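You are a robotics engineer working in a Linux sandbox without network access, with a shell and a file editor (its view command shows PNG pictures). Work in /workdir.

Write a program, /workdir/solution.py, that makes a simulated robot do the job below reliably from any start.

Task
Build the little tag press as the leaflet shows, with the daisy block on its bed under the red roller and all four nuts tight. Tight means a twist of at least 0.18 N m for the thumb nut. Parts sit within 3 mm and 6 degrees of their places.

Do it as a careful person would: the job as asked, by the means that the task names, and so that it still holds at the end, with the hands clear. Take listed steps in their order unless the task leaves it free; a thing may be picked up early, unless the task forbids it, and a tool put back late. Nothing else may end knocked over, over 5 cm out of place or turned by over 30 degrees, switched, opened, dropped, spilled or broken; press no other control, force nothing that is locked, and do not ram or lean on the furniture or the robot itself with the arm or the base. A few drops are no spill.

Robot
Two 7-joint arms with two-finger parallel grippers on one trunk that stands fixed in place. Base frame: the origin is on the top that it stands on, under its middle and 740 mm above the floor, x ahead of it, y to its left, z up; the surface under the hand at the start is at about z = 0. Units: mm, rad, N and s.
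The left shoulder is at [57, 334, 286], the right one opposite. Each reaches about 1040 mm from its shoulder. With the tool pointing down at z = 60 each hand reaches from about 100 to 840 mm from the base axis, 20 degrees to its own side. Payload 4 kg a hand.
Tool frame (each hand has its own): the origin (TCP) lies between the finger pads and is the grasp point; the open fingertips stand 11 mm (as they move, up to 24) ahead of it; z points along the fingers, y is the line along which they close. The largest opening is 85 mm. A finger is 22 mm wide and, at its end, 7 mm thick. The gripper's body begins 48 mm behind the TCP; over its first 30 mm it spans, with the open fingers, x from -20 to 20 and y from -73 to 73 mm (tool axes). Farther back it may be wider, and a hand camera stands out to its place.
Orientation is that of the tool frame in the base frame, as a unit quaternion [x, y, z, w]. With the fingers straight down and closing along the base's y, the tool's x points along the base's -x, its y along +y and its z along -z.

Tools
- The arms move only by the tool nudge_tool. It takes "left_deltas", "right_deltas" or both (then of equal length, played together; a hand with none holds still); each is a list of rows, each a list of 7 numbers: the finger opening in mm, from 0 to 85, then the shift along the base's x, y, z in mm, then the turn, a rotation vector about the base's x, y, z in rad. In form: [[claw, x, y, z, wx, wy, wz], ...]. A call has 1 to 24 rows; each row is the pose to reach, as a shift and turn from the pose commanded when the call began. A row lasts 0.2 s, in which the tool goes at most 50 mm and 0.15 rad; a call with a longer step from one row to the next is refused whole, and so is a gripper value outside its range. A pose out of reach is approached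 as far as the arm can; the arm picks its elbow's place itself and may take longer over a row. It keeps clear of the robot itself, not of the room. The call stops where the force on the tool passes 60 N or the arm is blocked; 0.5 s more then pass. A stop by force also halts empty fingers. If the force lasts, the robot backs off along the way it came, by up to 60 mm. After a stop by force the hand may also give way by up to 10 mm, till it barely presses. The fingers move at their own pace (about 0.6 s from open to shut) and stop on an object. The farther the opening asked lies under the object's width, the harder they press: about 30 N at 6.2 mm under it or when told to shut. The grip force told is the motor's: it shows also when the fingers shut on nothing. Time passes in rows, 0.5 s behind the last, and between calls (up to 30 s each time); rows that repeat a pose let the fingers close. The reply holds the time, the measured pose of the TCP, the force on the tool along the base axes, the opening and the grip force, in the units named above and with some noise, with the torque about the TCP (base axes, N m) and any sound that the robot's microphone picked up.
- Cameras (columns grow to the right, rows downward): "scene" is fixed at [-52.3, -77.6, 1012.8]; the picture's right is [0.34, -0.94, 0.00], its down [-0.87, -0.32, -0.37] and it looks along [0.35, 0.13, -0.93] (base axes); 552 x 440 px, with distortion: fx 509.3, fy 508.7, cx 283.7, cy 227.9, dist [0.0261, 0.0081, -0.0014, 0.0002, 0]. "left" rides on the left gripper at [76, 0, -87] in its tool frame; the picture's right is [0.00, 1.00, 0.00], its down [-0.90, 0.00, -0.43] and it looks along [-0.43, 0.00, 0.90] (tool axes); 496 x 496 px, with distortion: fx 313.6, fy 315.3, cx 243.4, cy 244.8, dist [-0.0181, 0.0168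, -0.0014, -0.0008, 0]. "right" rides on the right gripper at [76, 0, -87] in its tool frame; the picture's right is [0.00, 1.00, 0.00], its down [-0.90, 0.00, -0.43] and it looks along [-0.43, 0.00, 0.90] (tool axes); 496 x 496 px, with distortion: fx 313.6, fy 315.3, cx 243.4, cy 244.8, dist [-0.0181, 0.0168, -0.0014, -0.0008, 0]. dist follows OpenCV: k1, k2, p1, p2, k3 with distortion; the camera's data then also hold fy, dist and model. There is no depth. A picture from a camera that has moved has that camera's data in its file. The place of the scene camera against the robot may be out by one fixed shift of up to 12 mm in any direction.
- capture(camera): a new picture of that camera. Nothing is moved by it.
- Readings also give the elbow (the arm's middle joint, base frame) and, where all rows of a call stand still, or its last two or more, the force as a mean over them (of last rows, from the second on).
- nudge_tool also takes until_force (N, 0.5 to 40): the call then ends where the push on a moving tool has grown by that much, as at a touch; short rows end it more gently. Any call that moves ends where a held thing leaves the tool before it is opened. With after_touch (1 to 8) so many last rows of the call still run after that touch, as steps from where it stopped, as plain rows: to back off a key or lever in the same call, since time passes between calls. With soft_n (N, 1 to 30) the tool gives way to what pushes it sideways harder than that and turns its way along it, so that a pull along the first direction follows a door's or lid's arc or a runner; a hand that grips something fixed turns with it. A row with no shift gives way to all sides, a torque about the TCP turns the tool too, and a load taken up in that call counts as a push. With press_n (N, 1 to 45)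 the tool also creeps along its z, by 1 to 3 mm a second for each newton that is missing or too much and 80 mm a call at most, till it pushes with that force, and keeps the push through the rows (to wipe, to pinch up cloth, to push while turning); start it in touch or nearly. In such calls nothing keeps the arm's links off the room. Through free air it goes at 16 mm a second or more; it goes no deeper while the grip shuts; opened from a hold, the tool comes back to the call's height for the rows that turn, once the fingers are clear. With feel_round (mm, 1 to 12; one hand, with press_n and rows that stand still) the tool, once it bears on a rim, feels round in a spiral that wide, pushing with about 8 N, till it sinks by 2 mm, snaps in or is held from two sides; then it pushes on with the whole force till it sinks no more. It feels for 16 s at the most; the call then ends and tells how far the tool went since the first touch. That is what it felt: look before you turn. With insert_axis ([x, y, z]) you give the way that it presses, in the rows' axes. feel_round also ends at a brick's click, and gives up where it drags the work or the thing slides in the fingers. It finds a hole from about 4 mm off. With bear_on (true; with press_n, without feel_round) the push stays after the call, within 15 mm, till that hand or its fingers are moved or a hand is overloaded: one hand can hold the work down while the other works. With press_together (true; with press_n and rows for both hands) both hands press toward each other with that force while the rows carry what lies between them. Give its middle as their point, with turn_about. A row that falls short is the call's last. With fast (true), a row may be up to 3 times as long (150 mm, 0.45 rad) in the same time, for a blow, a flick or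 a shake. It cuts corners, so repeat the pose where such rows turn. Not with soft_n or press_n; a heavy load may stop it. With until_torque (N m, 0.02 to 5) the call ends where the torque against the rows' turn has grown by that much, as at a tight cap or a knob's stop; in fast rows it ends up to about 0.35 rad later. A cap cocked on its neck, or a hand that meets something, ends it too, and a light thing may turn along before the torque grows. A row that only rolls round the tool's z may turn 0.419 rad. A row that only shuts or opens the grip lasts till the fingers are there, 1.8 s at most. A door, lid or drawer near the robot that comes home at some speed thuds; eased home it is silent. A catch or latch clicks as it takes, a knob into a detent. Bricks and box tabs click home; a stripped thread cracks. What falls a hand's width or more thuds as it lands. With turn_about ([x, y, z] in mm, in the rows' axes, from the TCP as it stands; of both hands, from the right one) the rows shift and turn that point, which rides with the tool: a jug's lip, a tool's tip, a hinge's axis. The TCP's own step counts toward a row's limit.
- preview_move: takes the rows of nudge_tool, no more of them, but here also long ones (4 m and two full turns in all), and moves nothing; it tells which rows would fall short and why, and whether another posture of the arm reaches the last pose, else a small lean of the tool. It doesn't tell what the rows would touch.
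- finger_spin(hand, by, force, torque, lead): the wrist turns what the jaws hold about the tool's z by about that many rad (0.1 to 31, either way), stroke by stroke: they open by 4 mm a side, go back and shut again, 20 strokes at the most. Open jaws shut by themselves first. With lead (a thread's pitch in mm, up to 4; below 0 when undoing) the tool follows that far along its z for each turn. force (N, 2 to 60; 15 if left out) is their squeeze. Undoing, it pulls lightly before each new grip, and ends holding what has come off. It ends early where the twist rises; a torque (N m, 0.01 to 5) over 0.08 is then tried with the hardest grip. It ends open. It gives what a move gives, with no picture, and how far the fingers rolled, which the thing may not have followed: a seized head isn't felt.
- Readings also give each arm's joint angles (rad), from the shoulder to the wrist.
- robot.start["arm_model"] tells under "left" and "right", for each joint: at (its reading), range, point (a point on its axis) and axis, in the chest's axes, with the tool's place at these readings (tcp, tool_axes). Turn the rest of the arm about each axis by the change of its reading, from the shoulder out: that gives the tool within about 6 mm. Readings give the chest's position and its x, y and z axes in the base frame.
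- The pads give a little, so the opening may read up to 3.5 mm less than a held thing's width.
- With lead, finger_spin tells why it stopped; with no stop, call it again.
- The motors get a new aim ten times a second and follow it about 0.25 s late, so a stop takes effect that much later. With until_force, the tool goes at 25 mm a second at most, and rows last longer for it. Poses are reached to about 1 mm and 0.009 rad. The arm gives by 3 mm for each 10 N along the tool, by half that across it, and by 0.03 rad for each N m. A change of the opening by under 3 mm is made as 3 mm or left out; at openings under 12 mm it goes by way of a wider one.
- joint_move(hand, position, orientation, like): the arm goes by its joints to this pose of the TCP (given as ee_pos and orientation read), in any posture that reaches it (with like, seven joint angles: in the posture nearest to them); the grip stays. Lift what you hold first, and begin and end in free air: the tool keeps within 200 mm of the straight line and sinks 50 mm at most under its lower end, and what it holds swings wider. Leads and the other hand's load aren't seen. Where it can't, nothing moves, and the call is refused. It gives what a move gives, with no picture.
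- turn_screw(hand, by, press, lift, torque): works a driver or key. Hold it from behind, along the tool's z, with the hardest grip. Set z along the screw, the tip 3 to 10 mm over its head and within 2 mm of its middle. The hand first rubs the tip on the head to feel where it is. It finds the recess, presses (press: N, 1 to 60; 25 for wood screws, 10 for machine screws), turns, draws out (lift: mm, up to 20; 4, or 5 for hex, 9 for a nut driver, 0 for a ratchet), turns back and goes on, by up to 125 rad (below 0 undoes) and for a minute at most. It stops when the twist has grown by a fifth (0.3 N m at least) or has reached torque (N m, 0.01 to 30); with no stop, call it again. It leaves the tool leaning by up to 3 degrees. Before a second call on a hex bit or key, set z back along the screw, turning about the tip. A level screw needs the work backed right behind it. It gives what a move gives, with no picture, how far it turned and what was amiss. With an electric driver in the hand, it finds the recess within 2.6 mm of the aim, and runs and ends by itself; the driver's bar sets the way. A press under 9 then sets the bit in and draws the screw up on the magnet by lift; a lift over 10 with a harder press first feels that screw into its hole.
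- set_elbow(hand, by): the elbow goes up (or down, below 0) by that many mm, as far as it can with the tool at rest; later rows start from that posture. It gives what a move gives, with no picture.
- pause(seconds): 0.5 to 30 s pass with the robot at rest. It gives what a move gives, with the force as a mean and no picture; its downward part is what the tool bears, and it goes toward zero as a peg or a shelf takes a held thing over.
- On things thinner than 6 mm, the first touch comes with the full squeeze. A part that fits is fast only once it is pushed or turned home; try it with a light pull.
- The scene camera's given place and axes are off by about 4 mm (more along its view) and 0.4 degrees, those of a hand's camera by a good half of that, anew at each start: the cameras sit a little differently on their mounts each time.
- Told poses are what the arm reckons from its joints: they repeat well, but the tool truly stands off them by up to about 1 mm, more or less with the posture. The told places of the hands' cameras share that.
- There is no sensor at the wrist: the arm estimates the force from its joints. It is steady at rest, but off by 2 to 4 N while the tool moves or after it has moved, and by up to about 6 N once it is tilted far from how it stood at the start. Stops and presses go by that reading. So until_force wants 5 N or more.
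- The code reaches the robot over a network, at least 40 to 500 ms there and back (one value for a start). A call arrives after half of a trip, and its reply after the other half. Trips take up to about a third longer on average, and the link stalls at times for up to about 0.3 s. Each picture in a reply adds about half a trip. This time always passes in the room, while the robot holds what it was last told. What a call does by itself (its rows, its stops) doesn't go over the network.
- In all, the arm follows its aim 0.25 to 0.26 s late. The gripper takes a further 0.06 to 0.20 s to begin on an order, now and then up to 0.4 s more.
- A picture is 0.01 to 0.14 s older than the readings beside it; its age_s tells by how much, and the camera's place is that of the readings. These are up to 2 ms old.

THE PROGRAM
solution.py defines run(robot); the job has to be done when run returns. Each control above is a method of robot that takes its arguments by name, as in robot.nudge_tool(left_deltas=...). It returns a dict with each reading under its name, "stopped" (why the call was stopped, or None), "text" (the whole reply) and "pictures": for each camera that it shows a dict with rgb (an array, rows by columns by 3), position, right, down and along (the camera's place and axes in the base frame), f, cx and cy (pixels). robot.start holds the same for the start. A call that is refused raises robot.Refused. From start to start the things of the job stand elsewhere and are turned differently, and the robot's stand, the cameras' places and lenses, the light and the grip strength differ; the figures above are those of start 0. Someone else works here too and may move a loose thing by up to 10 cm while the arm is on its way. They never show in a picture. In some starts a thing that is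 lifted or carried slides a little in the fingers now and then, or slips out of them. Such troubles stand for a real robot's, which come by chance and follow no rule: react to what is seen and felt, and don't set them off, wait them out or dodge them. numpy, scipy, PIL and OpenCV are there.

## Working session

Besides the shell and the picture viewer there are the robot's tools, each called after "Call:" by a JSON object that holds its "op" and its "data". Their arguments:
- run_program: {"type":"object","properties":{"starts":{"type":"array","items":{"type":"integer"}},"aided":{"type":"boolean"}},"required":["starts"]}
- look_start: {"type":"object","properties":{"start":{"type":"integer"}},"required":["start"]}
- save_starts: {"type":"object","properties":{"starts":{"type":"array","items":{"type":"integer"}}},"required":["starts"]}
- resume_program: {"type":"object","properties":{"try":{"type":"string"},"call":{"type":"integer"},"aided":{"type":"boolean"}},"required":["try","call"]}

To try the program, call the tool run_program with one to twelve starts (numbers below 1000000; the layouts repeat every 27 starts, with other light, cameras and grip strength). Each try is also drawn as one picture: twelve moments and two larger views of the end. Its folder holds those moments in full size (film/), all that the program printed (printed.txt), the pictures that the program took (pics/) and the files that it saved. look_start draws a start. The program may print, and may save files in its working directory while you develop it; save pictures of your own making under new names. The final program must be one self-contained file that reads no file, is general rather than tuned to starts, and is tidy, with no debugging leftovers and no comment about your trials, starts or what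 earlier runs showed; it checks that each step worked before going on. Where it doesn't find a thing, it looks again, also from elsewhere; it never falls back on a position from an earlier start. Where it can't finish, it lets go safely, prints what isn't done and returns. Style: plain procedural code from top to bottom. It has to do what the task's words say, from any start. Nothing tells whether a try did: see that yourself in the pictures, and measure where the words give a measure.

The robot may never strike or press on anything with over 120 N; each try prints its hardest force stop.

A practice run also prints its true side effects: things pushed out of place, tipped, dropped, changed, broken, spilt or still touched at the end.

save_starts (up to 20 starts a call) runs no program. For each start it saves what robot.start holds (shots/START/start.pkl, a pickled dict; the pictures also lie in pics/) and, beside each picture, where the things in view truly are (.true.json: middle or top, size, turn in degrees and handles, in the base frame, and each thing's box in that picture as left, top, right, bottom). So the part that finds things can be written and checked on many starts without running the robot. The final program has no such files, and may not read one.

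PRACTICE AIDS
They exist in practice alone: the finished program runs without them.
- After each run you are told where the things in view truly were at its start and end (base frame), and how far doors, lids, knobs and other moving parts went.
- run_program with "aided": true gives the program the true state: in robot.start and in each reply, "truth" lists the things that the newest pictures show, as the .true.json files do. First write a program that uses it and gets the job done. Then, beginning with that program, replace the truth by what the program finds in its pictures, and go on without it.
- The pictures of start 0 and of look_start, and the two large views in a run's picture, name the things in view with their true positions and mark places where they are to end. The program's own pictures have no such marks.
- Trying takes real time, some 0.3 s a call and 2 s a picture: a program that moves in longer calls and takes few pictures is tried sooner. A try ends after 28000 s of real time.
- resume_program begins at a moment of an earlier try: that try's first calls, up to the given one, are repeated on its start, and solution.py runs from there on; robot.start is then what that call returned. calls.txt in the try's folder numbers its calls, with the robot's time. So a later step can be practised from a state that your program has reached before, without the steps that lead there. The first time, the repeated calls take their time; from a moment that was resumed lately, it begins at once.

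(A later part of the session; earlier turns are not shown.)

Call:
{"op": "run_program", "data": {"starts": [0,1,3,6,9,12,15,20,22,23,25,4], "aided": true}}

```text
start 0: the program ran to its end; ended at 2013 s after 720 calls; force stops 0; side effects: none; picture: runs/015_start0/film.png
truly, at the start (base frame, mm): tag press base middle [347.0, 102.0, 69.0], turned 113.0 degrees; side frame middle [350.0, 307.0, 50.0], turned -23.0 degrees; bearing block middle [198.0, 91.0, 25.0], turned -158.0 degrees; pressure block middle [186.0, 169.0, 9.0], turned -26.0 degrees; bridge bar middle [257.0, 292.0, 5.0], turned 86.0 degrees; side frame middle [133.0, -73.0, 50.0], turned 35.0 degrees; bearing block middle [427.0, -102.0, 25.0], turned -63.0 degrees; pressure block middle [266.0, -298.0, 9.0], turned 25.0 degrees; bridge bar middle [138.0, -207.0, 5.0], turned 72.0 degrees; steel roller middle [273.0, 428.0, 21.0], turned -89.0 degrees; rubber roller middle [272.0, 496.0, 22.0], turned -89.0 degrees; press bed middle [344.0, -180.0, 7.0], turned -83.0 degrees; daisy relief block middle [566.0, -200.0, 9.0], turned 84.0 degrees; thumb nut middle [240.0, -84.0, 8.0], turned 52.0 degrees; thumb nut middle [146.0, -2.0, 8.0], turned -93.0 degrees; thumb nut middle [151.0, -298.0, 8.0], turned -28.0 degrees
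truly, at the end (base frame, mm): tag press base middle [347.0, 102.0, 69.0], turned 113.0 degrees; side frame middle [301.0, 84.0, 67.0], turned 112.0 degrees; bearing block middle [302.0, 83.0, 72.0], turned 112.0 degrees; pressure block middle [302.0, 84.0, 107.0], turned -68.0 degrees; bridge bar middle [394.0, 121.0, 122.0], turned 113.0 degrees; side frame middle [394.0, 121.0, 67.0], turned -68.0 degrees; bearing block middle [395.0, 120.0, 72.0], turned -68.0 degrees; pressure block middle [394.0, 120.0, 107.0], turned -68.0 degrees; bridge bar middle [302.0, 82.0, 122.0], turned -67.0 degrees; rubber roller middle [348.0, 102.0, 96.0], turned -68.0 degrees; press bed middle [348.0, 102.0, 59.0], turned -67.0 degrees; daisy relief block middle [348.0, 102.0, 71.0], turned 113.0 degrees; thumb nut middle [291.0, 108.0, 134.0], turned -62.0 degrees; thumb nut middle [383.0, 146.0, 134.0], turned -150.0 degrees; thumb nut middle [312.0, 58.0, 134.0], turned -21.0 degrees; thumb nut middle [404.0, 96.0, 134.0], turned 143.0 degrees
The press is built.

start 1: the program ran to its end; ended at 1944 s after 630 calls; force stops 0; side effects: none; picture: runs/015_start1/film.png
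truly, at the start (base frame, mm): tag press base middle [505.0, 305.0, 69.0], turned 180.0 degrees; side frame middle [701.0, 421.0, 50.0], turned 54.0 degrees; bearing block middle [451.0, 171.0, 25.0], turned 32.0 degrees; pressure block middle [660.0, 267.0, 9.0], turned -127.0 degrees; bridge bar middle [608.0, 460.0, 5.0], turned 19.0 degrees; side frame middle [101.0, 477.0, 50.0], turned -86.0 degrees; bearing block middle [369.0, 172.0, 25.0], turned 9.0 degrees; pressure block middle [479.0, 456.0, 9.0], turned -69.0 degrees; bridge bar middle [340.0, 317.0, 5.0], turned -132.0 degrees; steel roller middle [850.0, 269.0, 21.0], turned -152.0 degrees; rubber roller middle [910.0, 301.0, 22.0], turned -152.0 degrees; press bed middle [115.0, 204.0, 7.0], turned 176.0 degrees; daisy relief block middle [239.0, 141.0, 9.0], turned -82.0 degrees; thumb nut middle [361.0, 423.0, 8.0], turned -97.0 degrees; thumb nut middle [268.0, 260.0, 8.0], turned -99.0 degrees; thumb nut middle [20.0, 98.0, 8.0], turned -105.0 degrees
truly, at the end (base frame, mm): tag press base middle [505.0, 305.0, 69.0], turned 180.0 degrees; side frame middle [506.0, 255.0, 67.0], turned 0.0 degrees; bearing block middle [506.0, 255.0, 72.0], turned 0.0 degrees; pressure block middle [506.0, 355.0, 107.0], turned 179.0 degrees; bridge bar middle [506.0, 255.0, 122.0], turned 0.0 degrees; side frame middle [506.0, 355.0, 67.0], turned 180.0 degrees; bearing block middle [506.0, 355.0, 72.0], turned 0.0 degrees; pressure block middle [506.0, 255.0, 107.0], turned -179.0 degrees; bridge bar middle [506.0, 355.0, 122.0], turned 179.0 degrees; steel roller middle [506.0, 306.0, 37.0], turned 180.0 degrees; rubber roller middle [506.0, 306.0, 96.0], turned -180.0 degrees; press bed middle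 [505.0, 305.0, 59.0], turned 180.0 degrees; daisy relief block middle [505.0, 305.0, 71.0], turned 180.0 degrees; thumb nut middle [532.0, 355.0, 134.0], turned -110.0 degrees; thumb nut middle [532.0, 255.0, 134.0], turned -115.0 degrees; thumb nut middle [478.0, 355.0, 134.0], turned -120.0 degrees
The press is built.

start 3: the program ran to its end; ended at 1983 s after 676 calls; force stops 0; side effects: none; picture: runs/015_start3/film.png
truly, at the start (base frame, mm): tag press base middle [302.0, 19.0, 69.0], turned -86.0 degrees; side frame middle [439.0, 342.0, 50.0], turned 173.0 degrees; bearing block middle [361.0, 195.0, 25.0], turned -18.0 degrees; pressure block middle [258.0, 240.0, 9.0], turned -166.0 degrees; bridge bar middle [166.0, 100.0, 5.0], turned 142.0 degrees; side frame middle [615.0, -259.0, 50.0], turned -172.0 degrees; bearing block middle [264.0, -172.0, 25.0], turned 58.0 degrees; pressure block middle [187.0, -216.0, 9.0], turned -147.0 degrees; bridge bar middle [427.0, 50.0, 5.0], turned -109.0 degrees; steel roller middle [207.0, 342.0, 21.0], turned -125.0 degrees; rubber roller middle [247.0, 397.0, 22.0], turned -125.0 degrees; press bed middle [370.0, -374.0, 7.0], turned -83.0 degrees; daisy relief block middle [170.0, -425.0, 9.0], turned 71.0 degrees; thumb nut middle [130.0, -36.0, 8.0], turned -145.0 degrees; thumb nut middle [551.0, -328.0, 8.0], turned -152.0 degrees; thumb nut middle [352.0, -206.0, 8.0], turned -130.0 degrees
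truly, at the end (base frame, mm): tag press base middle [302.0, 19.0, 69.0], turned -86.0 degrees; side frame middle [353.0, 22.0, 67.0], turned -86.0 degrees; bearing block middle [352.0, 22.0, 72.0], turned -86.0 degrees; pressure block middle [252.0, 15.0, 107.0], turned -86.0 degrees; bridge bar middle [353.0, 23.0, 122.0], turned 94.0 degrees; side frame middle [252.0, 16.0, 67.0], turned 94.0 degrees; bearing block middle [253.0, 15.0, 72.0], turned 94.0 degrees; pressure block middle [353.0, 21.0, 107.0], turned 94.0 degrees; bridge bar middle [253.0, 14.0, 122.0], turned -86.0 degrees; rubber roller middle [303.0, 18.0, 96.0], turned 94.0 degrees; press bed middle [303.0, 19.0, 59.0], turned -86.0 degrees; daisy relief block middle [303.0, 19.0, 71.0], turned 94.0 degrees; thumb nut middle [255.0, -12.0, 134.0], turned -67.0 degrees; thumb nut middle [251.0, 42.0, 134.0], turned -75.0 degrees; thumb nut middle [354.0, -5.0, 134.0], turned -55.0 degrees; thumb nut middle [350.0, 49.0, 134.0], turned -13.0 degrees
The press is built.

start 6: the program ran to its end; ended at 301 s after 109 calls; force stops 0; side effects: none; picture: runs/015_start6/film.png
truly, at the start (base frame, mm): tag press base middle [234.0, -223.0, 69.0], turned -24.0 degrees; side frame middle [-4.0, 118.0, 50.0], turned -10.0 degrees; bearing block middle [374.0, -63.0, 25.0], turned -26.0 degrees; pressure block middle [120.0, 189.0, 9.0], turned -28.0 degrees; bridge bar middle [123.0, -85.0, 5.0], turned 98.0 degrees; side frame middle [544.0, -453.0, 50.0], turned 60.0 degrees; bearing block middle [648.0, -229.0, 25.0], turned -76.0 degrees; pressure block middle [354.0, -8.0, 9.0], turned 2.0 degrees; bridge bar middle [450.0, -335.0, 5.0], turned 134.0 degrees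; steel roller middle [189.0, 7.0, 21.0], turned -44.0 degrees; rubber roller middle [140.0, 54.0, 22.0], turned -44.0 degrees; press bed middle [557.0, -211.0, 7.0], turned 55.0 degrees; daisy relief block middle [361.0, -135.0, 9.0], turned -153.0 degrees; thumb nut middle [688.0, -196.0, 8.0], turned -178.0 degrees; thumb nut middle [710.0, -427.0, 8.0], turned -111.0 degrees; thumb nut middle [435.0, -388.0, 8.0], turned -20.0 degrees
truly, at the end (base frame, mm): tag press base middle [234.0, -223.0, 69.0], turned -24.0 degrees; side frame middle [214.0, -268.0, 67.0], turned -24.0 degrees; bearing block middle [374.0, -63.0, 25.0], turned -26.0 degrees; pressure block middle [120.0, 189.0, 9.0], turned -28.0 degrees; bridge bar middle [123.0, -85.0, 5.0], turned 98.0 degrees; side frame middle [256.0, -177.0, 67.0], turned 155.0 degrees; bearing block middle [648.0, -229.0, 25.0], turned -76.0 degrees; pressure block middle [354.0, -8.0, 9.0], turned 2.0 degrees; bridge bar middle [450.0, -335.0, 5.0], turned 134.0 degrees; steel roller middle [235.0, -223.0, 37.0], turned 155.0 degrees; rubber roller middle [140.0, 54.0, 22.0], turned -44.0 degrees; press bed middle [557.0, -211.0, 7.0], turned 55.0 degrees; daisy relief block middle [361.0, -135.0, 9.0], turned -153.0 degrees; thumb nut middle [710.0, -427.0, 8.0], turned -111.0 degrees; thumb nut middle [435.0, -388.0, 8.0], turned -20.0 degrees; thumb nut middle [449.0, -159.0, 8.0], turned -177.0 degrees
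Not done: no hand can take a press bed

start 9: the program ran to its end; ended at 2002 s after 612 calls; force stops 0; side effects: none; picture: runs/015_start9/film.png
truly, at the start (base frame, mm): tag press base middle [308.0, -100.0, 69.0], turned 136.0 degrees; side frame middle [240.0, 232.0, 50.0], turned -78.0 degrees; bearing block middle [170.0, 13.0, 25.0], turned -65.0 degrees; pressure block middle [196.0, -148.0, 9.0], turned -140.0 degrees; bridge bar middle [29.0, -149.0, 5.0], turned 171.0 degrees; side frame middle [381.0, -279.0, 50.0], turned -145.0 degrees; bearing block middle [218.0, -218.0, 25.0], turned 88.0 degrees; pressure block middle [259.0, -357.0, 9.0], turned -66.0 degrees; bridge bar middle [349.0, -492.0, 5.0], turned 43.0 degrees; steel roller middle [152.0, 115.0, 21.0], turned -33.0 degrees; rubber roller middle [94.0, 151.0, 22.0], turned -33.0 degrees; press bed middle [531.0, -353.0, 7.0], turned -37.0 degrees; daisy relief block middle [739.0, -84.0, 9.0], turned 87.0 degrees; thumb nut middle [368.0, -403.0, 8.0], turned -143.0 degrees; thumb nut middle [708.0, -336.0, 8.0], turned -83.0 degrees; thumb nut middle [670.0, -422.0, 8.0], turned 174.0 degrees
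truly, at the end (base frame, mm): tag press base middle [308.0, -100.0, 69.0], turned 136.0 degrees; side frame middle [343.0, -65.0, 67.0], turned 136.0 degrees; bearing block middle [343.0, -65.0, 72.0], turned -44.0 degrees; pressure block middle [343.0, -65.0, 107.0], turned -43.0 degrees; bridge bar middle [274.0, -136.0, 122.0], turned 136.0 degrees; side frame middle [274.0, -136.0, 67.0], turned -44.0 degrees; bearing block middle [274.0, -136.0, 72.0], turned 136.0 degrees; pressure block middle [274.0, -136.0, 107.0], turned 135.0 degrees; bridge bar middle [343.0, -65.0, 122.0], turned 136.0 degrees; steel roller middle [308.0, -101.0, 37.0], turned -44.0 degrees; rubber roller middle [309.0, -100.0, 96.0], turned -44.0 degrees; press bed middle [308.0, -100.0, 59.0], turned -44.0 degrees; daisy relief block middle [307.0, -100.0, 71.0], turned 136.0 degrees; thumb nut middle [292.0, -155.0, 134.0], turned -22.0 degrees; thumb nut middle [323.0, -46.0, 134.0], turned 31.0 degrees; thumb nut middle [362.0, -83.0, 134.0], turned -69.0 degrees
The press is built.

start 12: the program ran to its end; ended at 606 s after 218 calls; force stops 0; side effects: none; picture: runs/015_start12/film.png
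truly, at the start (base frame, mm): tag press base middle [285.0, -87.0, 69.0], turned -93.0 degrees; side frame middle [349.0, 114.0, 50.0], turned -44.0 degrees; bearing block middle [170.0, 36.0, 25.0], turned -166.0 degrees; pressure block middle [411.0, -8.0, 9.0], turned -111.0 degrees; bridge bar middle [411.0, -118.0, 5.0], turned -134.0 degrees; side frame middle [394.0, -501.0, 50.0], turned -117.0 degrees; bearing block middle [165.0, -217.0, 25.0], turned -161.0 degrees; pressure block middle [480.0, -461.0, 9.0], turned 169.0 degrees; bridge bar middle [574.0, -359.0, 5.0], turned -168.0 degrees; steel roller middle [401.0, 199.0, 21.0], turned -87.0 degrees; rubber roller middle [398.0, 267.0, 22.0], turned -87.0 degrees; press bed middle [228.0, -414.0, 7.0], turned 168.0 degrees; daisy relief block middle [406.0, -205.0, 9.0], turned -57.0 degrees; thumb nut middle [144.0, -164.0, 8.0], turned -176.0 degrees; thumb nut middle [123.0, -42.0, 8.0], turned -148.0 degrees; thumb nut middle [358.0, -333.0, 8.0], turned -60.0 degrees
truly, at the end (base frame, mm): tag press base middle [285.0, -87.0, 69.0], turned -93.0 degrees; side frame middle [336.0, -91.0, 67.0], turned -94.0 degrees; bearing block middle [170.0, 36.0, 25.0], turned -166.0 degrees; pressure block middle [411.0, -8.0, 9.0], turned -111.0 degrees; bridge bar middle [411.0, -118.0, 5.0], turned -134.0 degrees; side frame middle [235.0, -85.0, 67.0], turned 86.0 degrees; bearing block middle [165.0, -217.0, 25.0], turned -161.0 degrees; pressure block middle [480.0, -461.0, 9.0], turned 169.0 degrees; bridge bar middle [574.0, -359.0, 5.0], turned -168.0 degrees; steel roller middle [286.0, -88.0, 37.0], turned 87.0 degrees; rubber roller middle [398.0, 267.0, 22.0], turned -87.0 degrees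; press bed middle [286.0, -90.0, 59.0], turned 87.0 degrees; daisy relief block middle [406.0, -205.0, 9.0], turned -57.0 degrees; thumb nut middle [144.0, -164.0, 8.0], turned -176.0 degrees; thumb nut middle [123.0, -42.0, 8.0], turned -148.0 degrees; thumb nut middle [358.0, -333.0, 8.0], turned -60.0 degrees
Not done: a press bed can't be found

start 15: the program ran to its end; ended at 244 s after 91 calls; force stops 0; side effects: none; picture: runs/015_start15/film.png
truly, at the start (base frame, mm): tag press base middle [492.0, 186.0, 69.0], turned -178.0 degrees; side frame middle [909.0, 203.0, 50.0], turned 137.0 degrees; bearing block middle [726.0, 310.0, 25.0], turned -120.0 degrees; pressure block middle [591.0, 49.0, 9.0], turned 15.0 degrees; bridge bar middle [464.0, 316.0, 5.0], turned -11.0 degrees; side frame middle [143.0, 394.0, 50.0], turned -84.0 degrees; bearing block middle [235.0, 342.0, 25.0], turned -30.0 degrees; pressure block middle [463.0, 46.0, 9.0], turned 172.0 degrees; bridge bar middle [408.0, 365.0, 5.0], turned 11.0 degrees; steel roller middle [696.0, 185.0, 21.0], turned 152.0 degrees; rubber roller middle [756.0, 153.0, 22.0], turned 152.0 degrees; press bed middle [201.0, 171.0, 7.0], turned -77.0 degrees; daisy relief block middle [27.0, 160.0, 9.0], turned -103.0 degrees; thumb nut middle [134.0, 313.0, 8.0], turned 81.0 degrees; thumb nut middle [73.0, 42.0, 8.0], turned 66.0 degrees; thumb nut middle [290.0, 107.0, 8.0], turned -52.0 degrees
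truly, at the end (base frame, mm): tag press base middle [492.0, 186.0, 69.0], turned -178.0 degrees; side frame middle [867.0, 325.0, 37.0], turned 121.0 degrees; bearing block middle [726.0, 310.0, 25.0], turned -120.0 degrees; pressure block middle [591.0, 49.0, 9.0], turned 15.0 degrees; bridge bar middle [464.0, 316.0, 5.0], turned -11.0 degrees; side frame middle [495.0, 135.0, 67.0], turned -177.0 degrees; bearing block middle [235.0, 342.0, 25.0], turned -30.0 degrees; pressure block middle [463.0, 46.0, 9.0], turned 172.0 degrees; bridge bar middle [408.0, 365.0, 5.0], turned 11.0 degrees; steel roller middle [696.0, 185.0, 21.0], turned 152.0 degrees; rubber roller middle [756.0, 153.0, 22.0], turned 152.0 degrees; press bed middle [201.0, 171.0, 7.0], turned -77.0 degrees; daisy relief block middle [27.0, 160.0, 9.0], turned -103.0 degrees; thumb nut middle [134.0, 313.0, 8.0], turned 81.0 degrees; thumb nut middle [73.0, 42.0, 8.0], turned 66.0 degrees; thumb nut middle [290.0, 107.0, 8.0], turned -52.0 degrees
Not done: no hand can take a side frame

start 20: the program ran to its end; ended at 651 s after 303 calls; force stops 0; side effects: press bearing is still touched; picture: runs/015_start20/film.png
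truly, at the start (base frame, mm): tag press base middle [353.0, 64.0, 69.0], turned -105.0 degrees; side frame middle [520.0, 298.0, 50.0], turned 83.0 degrees; bearing block middle [177.0, 67.0, 25.0], turned -24.0 degrees; pressure block middle [213.0, -39.0, 9.0], turned -164.0 degrees; bridge bar middle [183.0, 139.0, 5.0], turned -6.0 degrees; side frame middle [294.0, -178.0, 50.0], turned -3.0 degrees; bearing block middle [249.0, -233.0, 25.0], turned 140.0 degrees; pressure block middle [103.0, -78.0, 9.0], turned 20.0 degrees; steel roller middle [286.0, 316.0, 21.0], turned -107.0 degrees; rubber roller middle [306.0, 381.0, 22.0], turned -107.0 degrees; press bed middle [382.0, -360.0, 7.0], turned -85.0 degrees; daisy relief block middle [499.0, -370.0, 9.0], turned -100.0 degrees; thumb nut middle [167.0, 18.0, 8.0], turned -85.0 degrees; thumb nut middle [415.0, -129.0, 8.0], turned 38.0 degrees; thumb nut middle [289.0, -458.0, 8.0], turned -171.0 degrees; thumb nut middle [306.0, -406.0, 8.0], turned -27.0 degrees
truly, at the end (base frame, mm): tag press base middle [353.0, 64.0, 69.0], turned -105.0 degrees; side frame middle [402.0, 51.0, 67.0], turned 76.0 degrees; bearing block middle [251.0, 600.0, 406.0], turned 116.0 degrees; pressure block middle [213.0, -39.0, 9.0], turned -164.0 degrees; bridge bar middle [210.0, 214.0, 5.0], turned -1.0 degrees; side frame middle [306.0, 76.0, 67.0], turned -105.0 degrees; bearing block middle [402.0, 52.0, 72.0], turned 76.0 degrees; pressure block middle [103.0, -78.0, 9.0], turned 20.0 degrees; bridge bar middle [190.0, -280.0, 5.0], turned -170.0 degrees; steel roller middle [355.0, 64.0, 37.0], turned -104.0 degrees; rubber roller middle [306.0, 381.0, 22.0], turned -107.0 degrees; press bed middle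 [353.0, 64.0, 59.0], turned -104.0 degrees; daisy relief block middle [354.0, 64.0, 71.0], turned -104.0 degrees; thumb nut middle [167.0, 18.0, 8.0], turned -85.0 degrees; thumb nut middle [289.0, -458.0, 8.0], turned -171.0 degrees; thumb nut middle [306.0, -406.0, 8.0], turned -27.0 degrees
Not done: a bearing block can't be set down

start 22: the program ran to its end; ended at 2390 s after 821 calls; force stops 0; side effects: none; picture: runs/015_start22/film.png
truly, at the start (base frame, mm): tag press base middle [510.0, 373.0, 69.0], turned -103.0 degrees; side frame middle [684.0, 199.0, 50.0], turned 2.0 degrees; bearing block middle [687.0, 367.0, 25.0], turned 0.0 degrees; pressure block middle [352.0, 248.0, 9.0], turned 125.0 degrees; bridge bar middle [657.0, 301.0, 5.0], turned -108.0 degrees; side frame middle [184.0, 56.0, 50.0], turned 10.0 degrees; bearing block middle [357.0, 308.0, 25.0], turned 12.0 degrees; pressure block middle [521.0, 196.0, 9.0], turned -62.0 degrees; bridge bar middle [340.0, 184.0, 5.0], turned 160.0 degrees; steel roller middle [802.0, 397.0, 21.0], turned 147.0 degrees; rubber roller middle [859.0, 360.0, 22.0], turned 147.0 degrees; press bed middle [100.0, 535.0, 7.0], turned -62.0 degrees; daisy relief block middle [221.0, 164.0, 9.0], turned -51.0 degrees; thumb nut middle [384.0, 442.0, 8.0], turned -24.0 degrees; thumb nut middle [331.0, 407.0, 8.0], turned -48.0 degrees; thumb nut middle [234.0, 253.0, 8.0], turned -79.0 degrees
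truly, at the end (base frame, mm): tag press base middle [510.0, 373.0, 69.0], turned -103.0 degrees; side frame middle [559.0, 361.0, 67.0], turned 77.0 degrees; bearing block middle [462.0, 384.0, 72.0], turned -103.0 degrees; pressure block middle [462.0, 384.0, 107.0], turned 77.0 degrees; bridge bar middle [560.0, 362.0, 122.0], turned -103.0 degrees; side frame middle [462.0, 384.0, 67.0], turned -103.0 degrees; bearing block middle [559.0, 361.0, 72.0], turned 77.0 degrees; pressure block middle [560.0, 361.0, 107.0], turned -103.0 degrees; bridge bar middle [462.0, 384.0, 122.0], turned 77.0 degrees; steel roller middle [511.0, 373.0, 37.0], turned 77.0 degrees; rubber roller middle [512.0, 373.0, 96.0], turned 77.0 degrees; press bed middle [511.0, 373.0, 59.0], turned 77.0 degrees; daisy relief block middle [511.0, 373.0, 71.0], turned -103.0 degrees; thumb nut middle [468.0, 411.0, 134.0], turned 41.0 degrees; thumb nut middle [553.0, 336.0, 134.0], turned 18.0 degrees; thumb nut middle [565.0, 388.0, 134.0], turned -15.0 degrees
The press is built.

start 23: the program ran to its end; ended at 2050 s after 668 calls; force stops 0; side effects: none; picture: runs/015_start23/film.png
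truly, at the start (base frame, mm): tag press base middle [357.0, 95.0, 69.0], turned 90.0 degrees; side frame middle [127.0, 196.0, 50.0], turned -114.0 degrees; bearing block middle [444.0, 368.0, 25.0], turned 62.0 degrees; pressure block middle [347.0, 227.0, 9.0], turned -178.0 degrees; bridge bar middle [378.0, 534.0, 5.0], turned 168.0 degrees; side frame middle [210.0, -163.0, 50.0], turned -62.0 degrees; bearing block middle [362.0, -361.0, 25.0], turned -75.0 degrees; pressure block middle [491.0, -191.0, 9.0], turned 76.0 degrees; bridge bar middle [373.0, 307.0, 5.0], turned 173.0 degrees; steel roller middle [306.0, 395.0, 21.0], turned -95.0 degrees; rubber roller middle [312.0, 463.0, 22.0], turned -95.0 degrees; press bed middle [390.0, -150.0, 7.0], turned 112.0 degrees; daisy relief block middle [581.0, -190.0, 9.0], turned 20.0 degrees; thumb nut middle [137.0, -63.0, 8.0], turned 135.0 degrees; thumb nut middle [373.0, -288.0, 8.0], turned 21.0 degrees; thumb nut middle [566.0, -349.0, 8.0], turned -113.0 degrees
truly, at the end (base frame, mm): tag press base middle [358.0, 95.0, 69.0], turned 90.0 degrees; side frame middle [308.0, 96.0, 67.0], turned -90.0 degrees; bearing block middle [408.0, 95.0, 72.0], turned -90.0 degrees; pressure block middle [308.0, 96.0, 107.0], turned -90.0 degrees; bridge bar middle [408.0, 96.0, 122.0], turned -90.0 degrees; side frame middle [408.0, 96.0, 67.0], turned -91.0 degrees; bearing block middle [308.0, 96.0, 72.0], turned -90.0 degrees; pressure block middle [408.0, 95.0, 107.0], turned 89.0 degrees; bridge bar middle [308.0, 96.0, 122.0], turned 90.0 degrees; steel roller middle [358.0, 95.0, 37.0], turned -90.0 degrees; rubber roller middle [359.0, 96.0, 96.0], turned -90.0 degrees; press bed middle [358.0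, 95.0, 59.0], turned 90.0 degrees; daisy relief block middle [358.0, 95.0, 71.0], turned 90.0 degrees; thumb nut middle [308.0, 122.0, 134.0], turned -170.0 degrees; thumb nut middle [408.0, 122.0, 134.0], turned 96.0 degrees; thumb nut middle [407.0, 68.0, 134.0], turned -35.0 degrees
The press is built.

start 25: the program ran to its end; ended at 1835 s after 557 calls; force stops 0; side effects: none; picture: runs/015_start25/film.png
truly, at the start (base frame, mm): tag press base middle [295.0, -99.0, 69.0], turned 38.0 degrees; side frame middle [99.0, -30.0, 50.0], turned 120.0 degrees; bearing block middle [186.0, 56.0, 25.0], turned 32.0 degrees; pressure block middle [204.0, -312.0, 9.0], turned 170.0 degrees; bridge bar middle [134.0, -183.0, 5.0], turned 76.0 degrees; side frame middle [530.0, -472.0, 50.0], turned -107.0 degrees; bearing block middle [195.0, -20.0, 25.0], turned 85.0 degrees; pressure block middle [318.0, -252.0, 9.0], turned -118.0 degrees; bridge bar middle [237.0, -418.0, 5.0], turned -73.0 degrees; steel roller middle [130.0, 129.0, 21.0], turned -54.0 degrees; rubber roller middle [90.0, 183.0, 22.0], turned -54.0 degrees; press bed middle [451.0, -291.0, 7.0], turned -58.0 degrees; daisy relief block middle [640.0, -401.0, 9.0], turned 9.0 degrees; thumb nut middle [609.0, -509.0, 8.0], turned 18.0 degrees; thumb nut middle [664.0, -203.0, 8.0], turned 34.0 degrees; thumb nut middle [272.0, -361.0, 8.0], turned 117.0 degrees
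truly, at the end (base frame, mm): tag press base middle [295.0, -99.0, 69.0], turned 38.0 degrees; side frame middle [264.0, -60.0, 67.0], turned -143.0 degrees; bearing block middle [326.0, -139.0, 72.0], turned 37.0 degrees; pressure block middle [264.0, -60.0, 107.0], turned 37.0 degrees; bridge bar middle [326.0, -139.0, 122.0], turned 38.0 degrees; side frame middle [325.0, -139.0, 67.0], turned -143.0 degrees; bearing block middle [264.0, -60.0, 72.0], turned 37.0 degrees; pressure block middle [325.0, -139.0, 107.0], turned -142.0 degrees; bridge bar middle [266.0, -59.0, 122.0], turned -142.0 degrees; rubber roller middle [294.0, -98.0, 96.0], turned 38.0 degrees; press bed middle [295.0, -99.0, 59.0], turned -142.0 degrees; daisy relief block middle [296.0, -99.0, 71.0], turned 37.0 degrees; thumb nut middle [304.0, -155.0, 134.0], turned 127.0 degrees; thumb nut middle [286.0, -43.0, 134.0], turned 172.0 degrees; thumb nut middle [243.0, -76.0, 134.0], turned 130.0 degrees; thumb nut middle [347.0, -122.0, 134.0], turned 153.0 degrees
The press is built.

start 4: the program ran to its end; ended at 1843 s after 642 calls; force stops 0; side effects: none; picture: runs/015_start4/film.png
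truly, at the start (base frame, mm): tag press base middle [215.0, 68.0, 69.0], turned -1.0 degrees; side frame middle [335.0, 222.0, 50.0], turned -91.0 degrees; bearing block middle [246.0, 312.0, 25.0], turned -83.0 degrees; pressure block middle [174.0, 259.0, 9.0], turned 66.0 degrees; bridge bar middle [55.0, 215.0, 5.0], turned 70.0 degrees; side frame middle [292.0, -83.0, 50.0], turned 76.0 degrees; bearing block middle [405.0, 178.0, 25.0], turned 63.0 degrees; pressure block middle [314.0, -378.0, 9.0], turned -108.0 degrees; bridge bar middle [169.0, -40.0, 5.0], turned -176.0 degrees; steel roller middle [327.0, 443.0, 21.0], turned -95.0 degrees; rubber roller middle [333.0, 511.0, 22.0], turned -95.0 degrees; press bed middle [365.0, -230.0, 7.0], turned -90.0 degrees; daisy relief block middle [476.0, -160.0, 9.0], turned 42.0 degrees; thumb nut middle [441.0, -43.0, 8.0], turned -13.0 degrees; thumb nut middle [374.0, 71.0, 8.0], turned -41.0 degrees; thumb nut middle [488.0, -261.0, 8.0], turned 148.0 degrees
truly, at the end (base frame, mm): tag press base middle [215.0, 68.0, 69.0], turned -1.0 degrees; side frame middle [216.0, 118.0, 67.0], turned -1.0 degrees; bearing block middle [216.0, 118.0, 72.0], turned 179.0 degrees; pressure block middle [214.0, 18.0, 107.0], turned 180.0 degrees; bridge bar middle [214.0, 19.0, 122.0], turned -1.0 degrees; side frame middle [214.0, 18.0, 67.0], turned 0.0 degrees; bearing block middle [214.0, 18.0, 72.0], turned 180.0 degrees; pressure block middle [216.0, 118.0, 107.0], turned 179.0 degrees; bridge bar middle [215.0, 118.0, 122.0], turned 179.0 degrees; steel roller middle [215.0, 69.0, 37.0], turned 179.0 degrees; rubber roller middle [215.0, 68.0, 96.0], turned 179.0 degrees; press bed middle [215.0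, 68.0, 59.0], turned 180.0 degrees; daisy relief block middle [216.0, 68.0, 71.0], turned 0.0 degrees; thumb nut middle [241.0, 18.0, 134.0], turned -35.0 degrees; thumb nut middle [242.0, 118.0, 134.0], turned -66.0 degrees; thumb nut middle [187.0, 19.0, 134.0], turned -80.0 degrees
The press is built.
```

```bash
cd /workdir
for s in 0 1 3 4 6 9 12 15 20 22 23 25; do echo "== $s: plans $(grep -c '== plan' runs/015_start$s/log.txt) slip $(grep -c SLIPPED runs/015_start$s/log.txt) slid $(grep -c 'SLID' runs/015_start$s/log.txt) putaway $(grep -c 'put away' runs/015_start$s/log.txt) hunt $(grep -c ' hunt ' runs/015_start$s/log.txt) badgrip $(grep -c 'bad grip' runs/015_start$s/log.txt) joints $(grep -c 'by the joints' runs/015_start$s/log.txt) ends $(grep -c 'move ends' runs/015_start$s/log.txt) elbow $(grep -c 'elbow up' runs/015_start$s/log.txt) $(grep '####' runs/015_start$s/log.txt | tail -1)"; done; grep -h "twist\|turned\| spin" runs/015_start0/log.txt | cut -c1-330 | head -24
```

```text
== 0: plans 22 slip 0 slid 10 putaway 2 hunt 1 badgrip 1 joints 0 ends 29 elbow 3  647   1695 ######## step 16 nut cpu 136
== 1: plans 23 slip 1 slid 5 putaway 0 hunt 1 badgrip 0 joints 0 ends 13 elbow 5  551   1593 ######## step 16 nut cpu 140
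== 3: plans 24 slip 1 slid 10 putaway 0 hunt 1 badgrip 0 joints 0 ends 15 elbow 4  603   1671 ######## step 16 nut cpu 136
== 4: plans 21 slip 0 slid 7 putaway 2 hunt 0 badgrip 0 joints 0 ends 21 elbow 4  578   1548 ######## step 16 nut cpu 138
== 6: plans 4 slip 0 slid 1 putaway 0 hunt 0 badgrip 0 joints 0 ends 3 elbow 2  107    289 ######## step 4 bed cpu 53
== 9: plans 23 slip 1 slid 6 putaway 0 hunt 2 badgrip 1 joints 0 ends 14 elbow 4  578   1776 ######## step 16 nut cpu 137
== 12: plans 8 slip 2 slid 2 putaway 0 hunt 5 badgrip 0 joints 0 ends 3 elbow 6  146    399 ######## step 4 bed cpu 77
== 15: plans 3 slip 1 slid 0 putaway 0 hunt 1 badgrip 0 joints 0 ends 3 elbow 2   67    184 ######## step 2 frame cpu 55
== 20: plans 13 slip 3 slid 2 putaway 1 hunt 4 badgrip 0 joints 1 ends 12 elbow 9  247    526 ######## step 7 bearing cpu 94
== 22: plans 28 slip 0 slid 15 putaway 3 hunt 1 badgrip 1 joints 0 ends 33 elbow 4  716   1964 ######## step 16 nut cpu 155
== 23: plans 24 slip 3 slid 7 putaway 0 hunt 4 badgrip 1 joints 0 ends 14 elbow 6  607   1743 ######## step 16 nut cpu 140
== 25: plans 19 slip 0 slid 10 putaway 0 hunt 0 badgrip 0 joints 0 ends 13 elbow 4  474   1492 ######## step 16 nut cpu 96
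 448    864 spin {'stopped': None, 'fingers rolled': 14.312, 'strokes': 6} [   0.73   -0.86   30.5   -15.7  -178.91    0.17]
 449    935 spin {'stopped': None, 'fingers rolled': 15.708, 'strokes': 6} [   0.44   -0.9    27.6   -15.96 -179.01   -0.86]
 450    986 spin {'stopped': 'the twist at the wrist rose to the torque asked for', 'fingers rolled': 7.522, 'strokes': 5} [   0.65   -0.97   25.1  -167.74   63.13    0.84]
 452    989 turned [-0.39 -0.01  0.  ] {'stopped': None}
 457    994 twist -0.03 -0.12
 458   1006 spin {'stopped': 'the twist at the wrist rose to the torque asked for', 'fingers rolled': 0.192, 'strokes': 2} [   0.81   -1.45   25.1  -145.65  104.72    0.83]
 460   1009 turned [-0.19  0.01  0.11] {'stopped': None}
 465   1014 twist -0.06 -0.05
 466   1026 spin {'stopped': 'the twist at the wrist rose to the torque asked for', 'fingers rolled': 0.279, 'strokes': 2} [   0.39   -2.01   24.7  -114.77  137.76    0.71]
 468   1029 turned [-0.28 -0.02  0.06] {'stopped': None}
 473   1034 twist -0.06 -0.15
 474   1046 spin {'stopped': 'the twist at the wrist rose to the torque asked for', 'fingers rolled': 0.035, 'strokes': 2} [  0.3   -1.42  24.5  -73.46 163.47   0.59]
 476   1049 turned [ 0.03 -0.09  0.1 ] {'stopped': None}
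 481   1054 twist -0.01 -0.08
 528   1178 spin {'stopped': None, 'fingers rolled': 17.453, 'strokes': 6} [  0.89   0.38  30.6  178.86 -15.46   0.5 ]
 529   1249 spin {'stopped': None, 'fingers rolled': 15.708, 'strokes': 6} [  0.3    0.51  26.7  178.06 -16.15   0.4 ]
 530   1286 spin {'stopped': 'the twist at the wrist rose to the torque asked for', 'fingers rolled': 4.538, 'strokes': 4} [  0.52   0.53  25.1   59.34 168.81  -1.48]
 532   1289 turned [-0.14 -0.32 -0.02] {'stopped': None}
 537   1294 twist -0.11 -0.16
 538   1307 spin {'stopped': 'the twist at the wrist rose to the torque asked for', 'fingers rolled': 0.367, 'strokes': 2} [  0.47   0.66  24.9  109.14 141.89  -1.34]
 540   1310 turned [-0.13 -0.06  0.03] {'stopped': None}
 545   1315 twist -0.1 -0.18
 546   1327 spin {'stopped': 'the twist at the wrist rose to the torque asked for', 'fingers rolled': 0.035, 'strokes': 2} [  0.69   0.14  24.7  143.68 107.08  -1.54]
 548   1330 turned [-0.25  0.25 -0.04] {'stopped': None}
```

```bash
cd /workdir && for s in 0 1 3 4 9 22 23 25; do echo "== $s" $(grep -h " twist " runs/015_start$s/log.txt | awk '{printf "%s/%s ", $4,$5}'); done; cat runs/015_start0/printed.txt | head; ls runs/015_start0 | head -40 | tr '\n' ' '
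```

```text
== 0 {'stopped':/'the -0.03/-0.12 {'stopped':/'the -0.06/-0.05 {'stopped':/'the -0.06/-0.15 {'stopped':/'the -0.01/-0.08 {'stopped':/'the -0.11/-0.16 {'stopped':/'the -0.1/-0.18 {'stopped':/'the -0.18/-0.17 {'stopped':/'the -0.24/-0.22 {'stopped':/'the -0.06/-0.16 {'stopped':/'the -0.2/-0.15 {'stopped':/'the -0.2/-0.28 {'stopped':/'the -0.16/-0.16 {'stopped':/'the -0.2/-0.21 {'stopped':/'the -0.01/-0.11 {'stopped':/'the -0.14/-0.22 {'stopped':/'the -0.24/-0.3
== 1 {'stopped':/'the -0.04/-0.12 {'stopped':/'the -0.04/-0.08 {'stopped':/'the -0.02/-0.05 {'stopped':/'the 0.02/-0.02 {'stopped':/'the -0.04/-0.1 {'stopped':/'the -0.08/-0.1 {'stopped':/'the -0.04/-0.11 {'stopped':/'the 0.04/-0.01 {'stopped':/'the -0.06/-0.04 {'stopped':/'the -0.05/-0.11 {'stopped':/'the -0.13/-0.2 {'stopped':/'the 0.04/-0.04 {'stopped':/'the 0.0/-0.06 {'stopped':/'the -0.1/-0.11 {'stopped':/'the -0.1/-0.17 {'stopped':/'the -0.04/-0.08
== 3 {'stopped':/'the -0.05/-0.04 {'stopped':/'the 0.08/0.02 {'stopped':/'the 0.13/0.12 {'stopped':/'the 0.06/0.02 {'stopped':/'the 0.29/0.1 {'stopped':/'the 0.15/0.18 {'stopped':/'the 0.14/0.15 {'stopped':/'the 0.15/0.04 {'stopped':/'the 0.34/0.16 {'stopped':/'the 0.1/0.1 {'stopped':/'the 0.16/0.15 {'stopped':/'the 0.18/0.19 {'stopped':/'the 0.2/0.11 {'stopped':/'the 0.2/0.17 {'stopped':/'the 0.18/0.24 {'stopped':/'the 0.27/0.22
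== 4 {'stopped':/'the 0.12/0.03 {'stopped':/'the 0.06/-0.0 {'stopped':/'the -0.07/-0.03 {'stopped':/'the 0.18/0.06 {'stopped':/'the -0.22/-0.13 {'stopped':/'the 0.1/-0.14 {'stopped':/'the 0.2/-0.14 {'stopped':/'the 0.12/-0.07 {'stopped':/'the 0.05/-0.14 {'stopped':/'the -0.22/-0.12 {'stopped':/'the -0.1/-0.13
== 9 {'stopped':/'the 0.12/0.12 {'stopped':/'the 0.2/0.22 {'stopped':/'the 0.26/0.08 {'stopped':/'the 0.04/-0.07 {'stopped':/'the 0.01/-0.06 {'stopped':/'the -0.1/-0.02 {'stopped':/'the 0.39/0.2 {'stopped':/'the 0.13/-0.02 {'stopped':/'the 0.06/0.16 {'stopped':/'the 0.0/-0.02 {'stopped':/'the -0.19/-0.24 {'stopped':/'the -0.13/-0.15 {'stopped':/'the 0.18/-0.06
== 22 {'stopped':/'the 0.27/0.14 {'stopped':/'the 0.07/0.11 {'stopped':/'the 0.08/0.02 {'stopped':/'the 0.02/0.0 {'stopped':/'the -0.04/-0.05 {'stopped':/'the 0.14/0.11 {'stopped':/'the 0.08/-0.04 {'stopped':/'the 0.05/-0.03 {'stopped':/'the 0.24/0.02 {'stopped':/'the 0.2/0.02 {'stopped':/'the 0.2/0.09 {'stopped':/'the 0.06/0.13 {'stopped':/'the 0.18/0.12
== 23 {'stopped':/'the 0.0/-0.0 {'stopped':/'the 0.06/0.08 {'stopped':/'the 0.0/-0.02 {'stopped':/'the 0.02/0.01 {'stopped':/'the -0.24/-0.24 {'stopped':/'the -0.13/-0.19 {'stopped':/'the -0.17/-0.2 {'stopped':/'the -0.17/-0.22 {'stopped':/'the -0.15/-0.19 {'stopped':/'the -0.09/-0.13 {'stopped':/'the -0.15/-0.16 {'stopped':/'the -0.11/-0.14 {'stopped':/'the 0.22/0.12 {'stopped':/'the 0.14/0.06 {'stopped':/'the 0.16/0.14 {'stopped':/'the 0.07/0.02
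== 25 {'stopped':/'the 0.08/-0.09 {'stopped':/'the -0.17/-0.11 {'stopped':/'the -0.03/0.01 {'stopped':/'the -0.12/-0.15 {'stopped':/'the 0.08/-0.14 {'stopped':/'the 0.09/-0.11 {'stopped':/'the -0.08/-0.04 {'stopped':/'the -0.13/-0.06 {'stopped':/'the -0.08/-0.08 {'stopped':/'the 0.1/-0.05 {'stopped':/'the -0.12/-0.16 {'stopped':/'the -0.06/-0.03 {'stopped':/'the 0.02/0.15
The press is built.
calls.txt film film.png log.txt pics printed.txt solution.py state10_339.bin state11_363.bin state12_384.bin state13_430.bin state14_487.bin state15_566.bin state16_647.bin state1_23.bin state2_51.bin state3_103.bin state4_138.bin state5_158.bin state6_202.bin state7_223.bin state8_244.bin state9_319.bin views.pkl 
```

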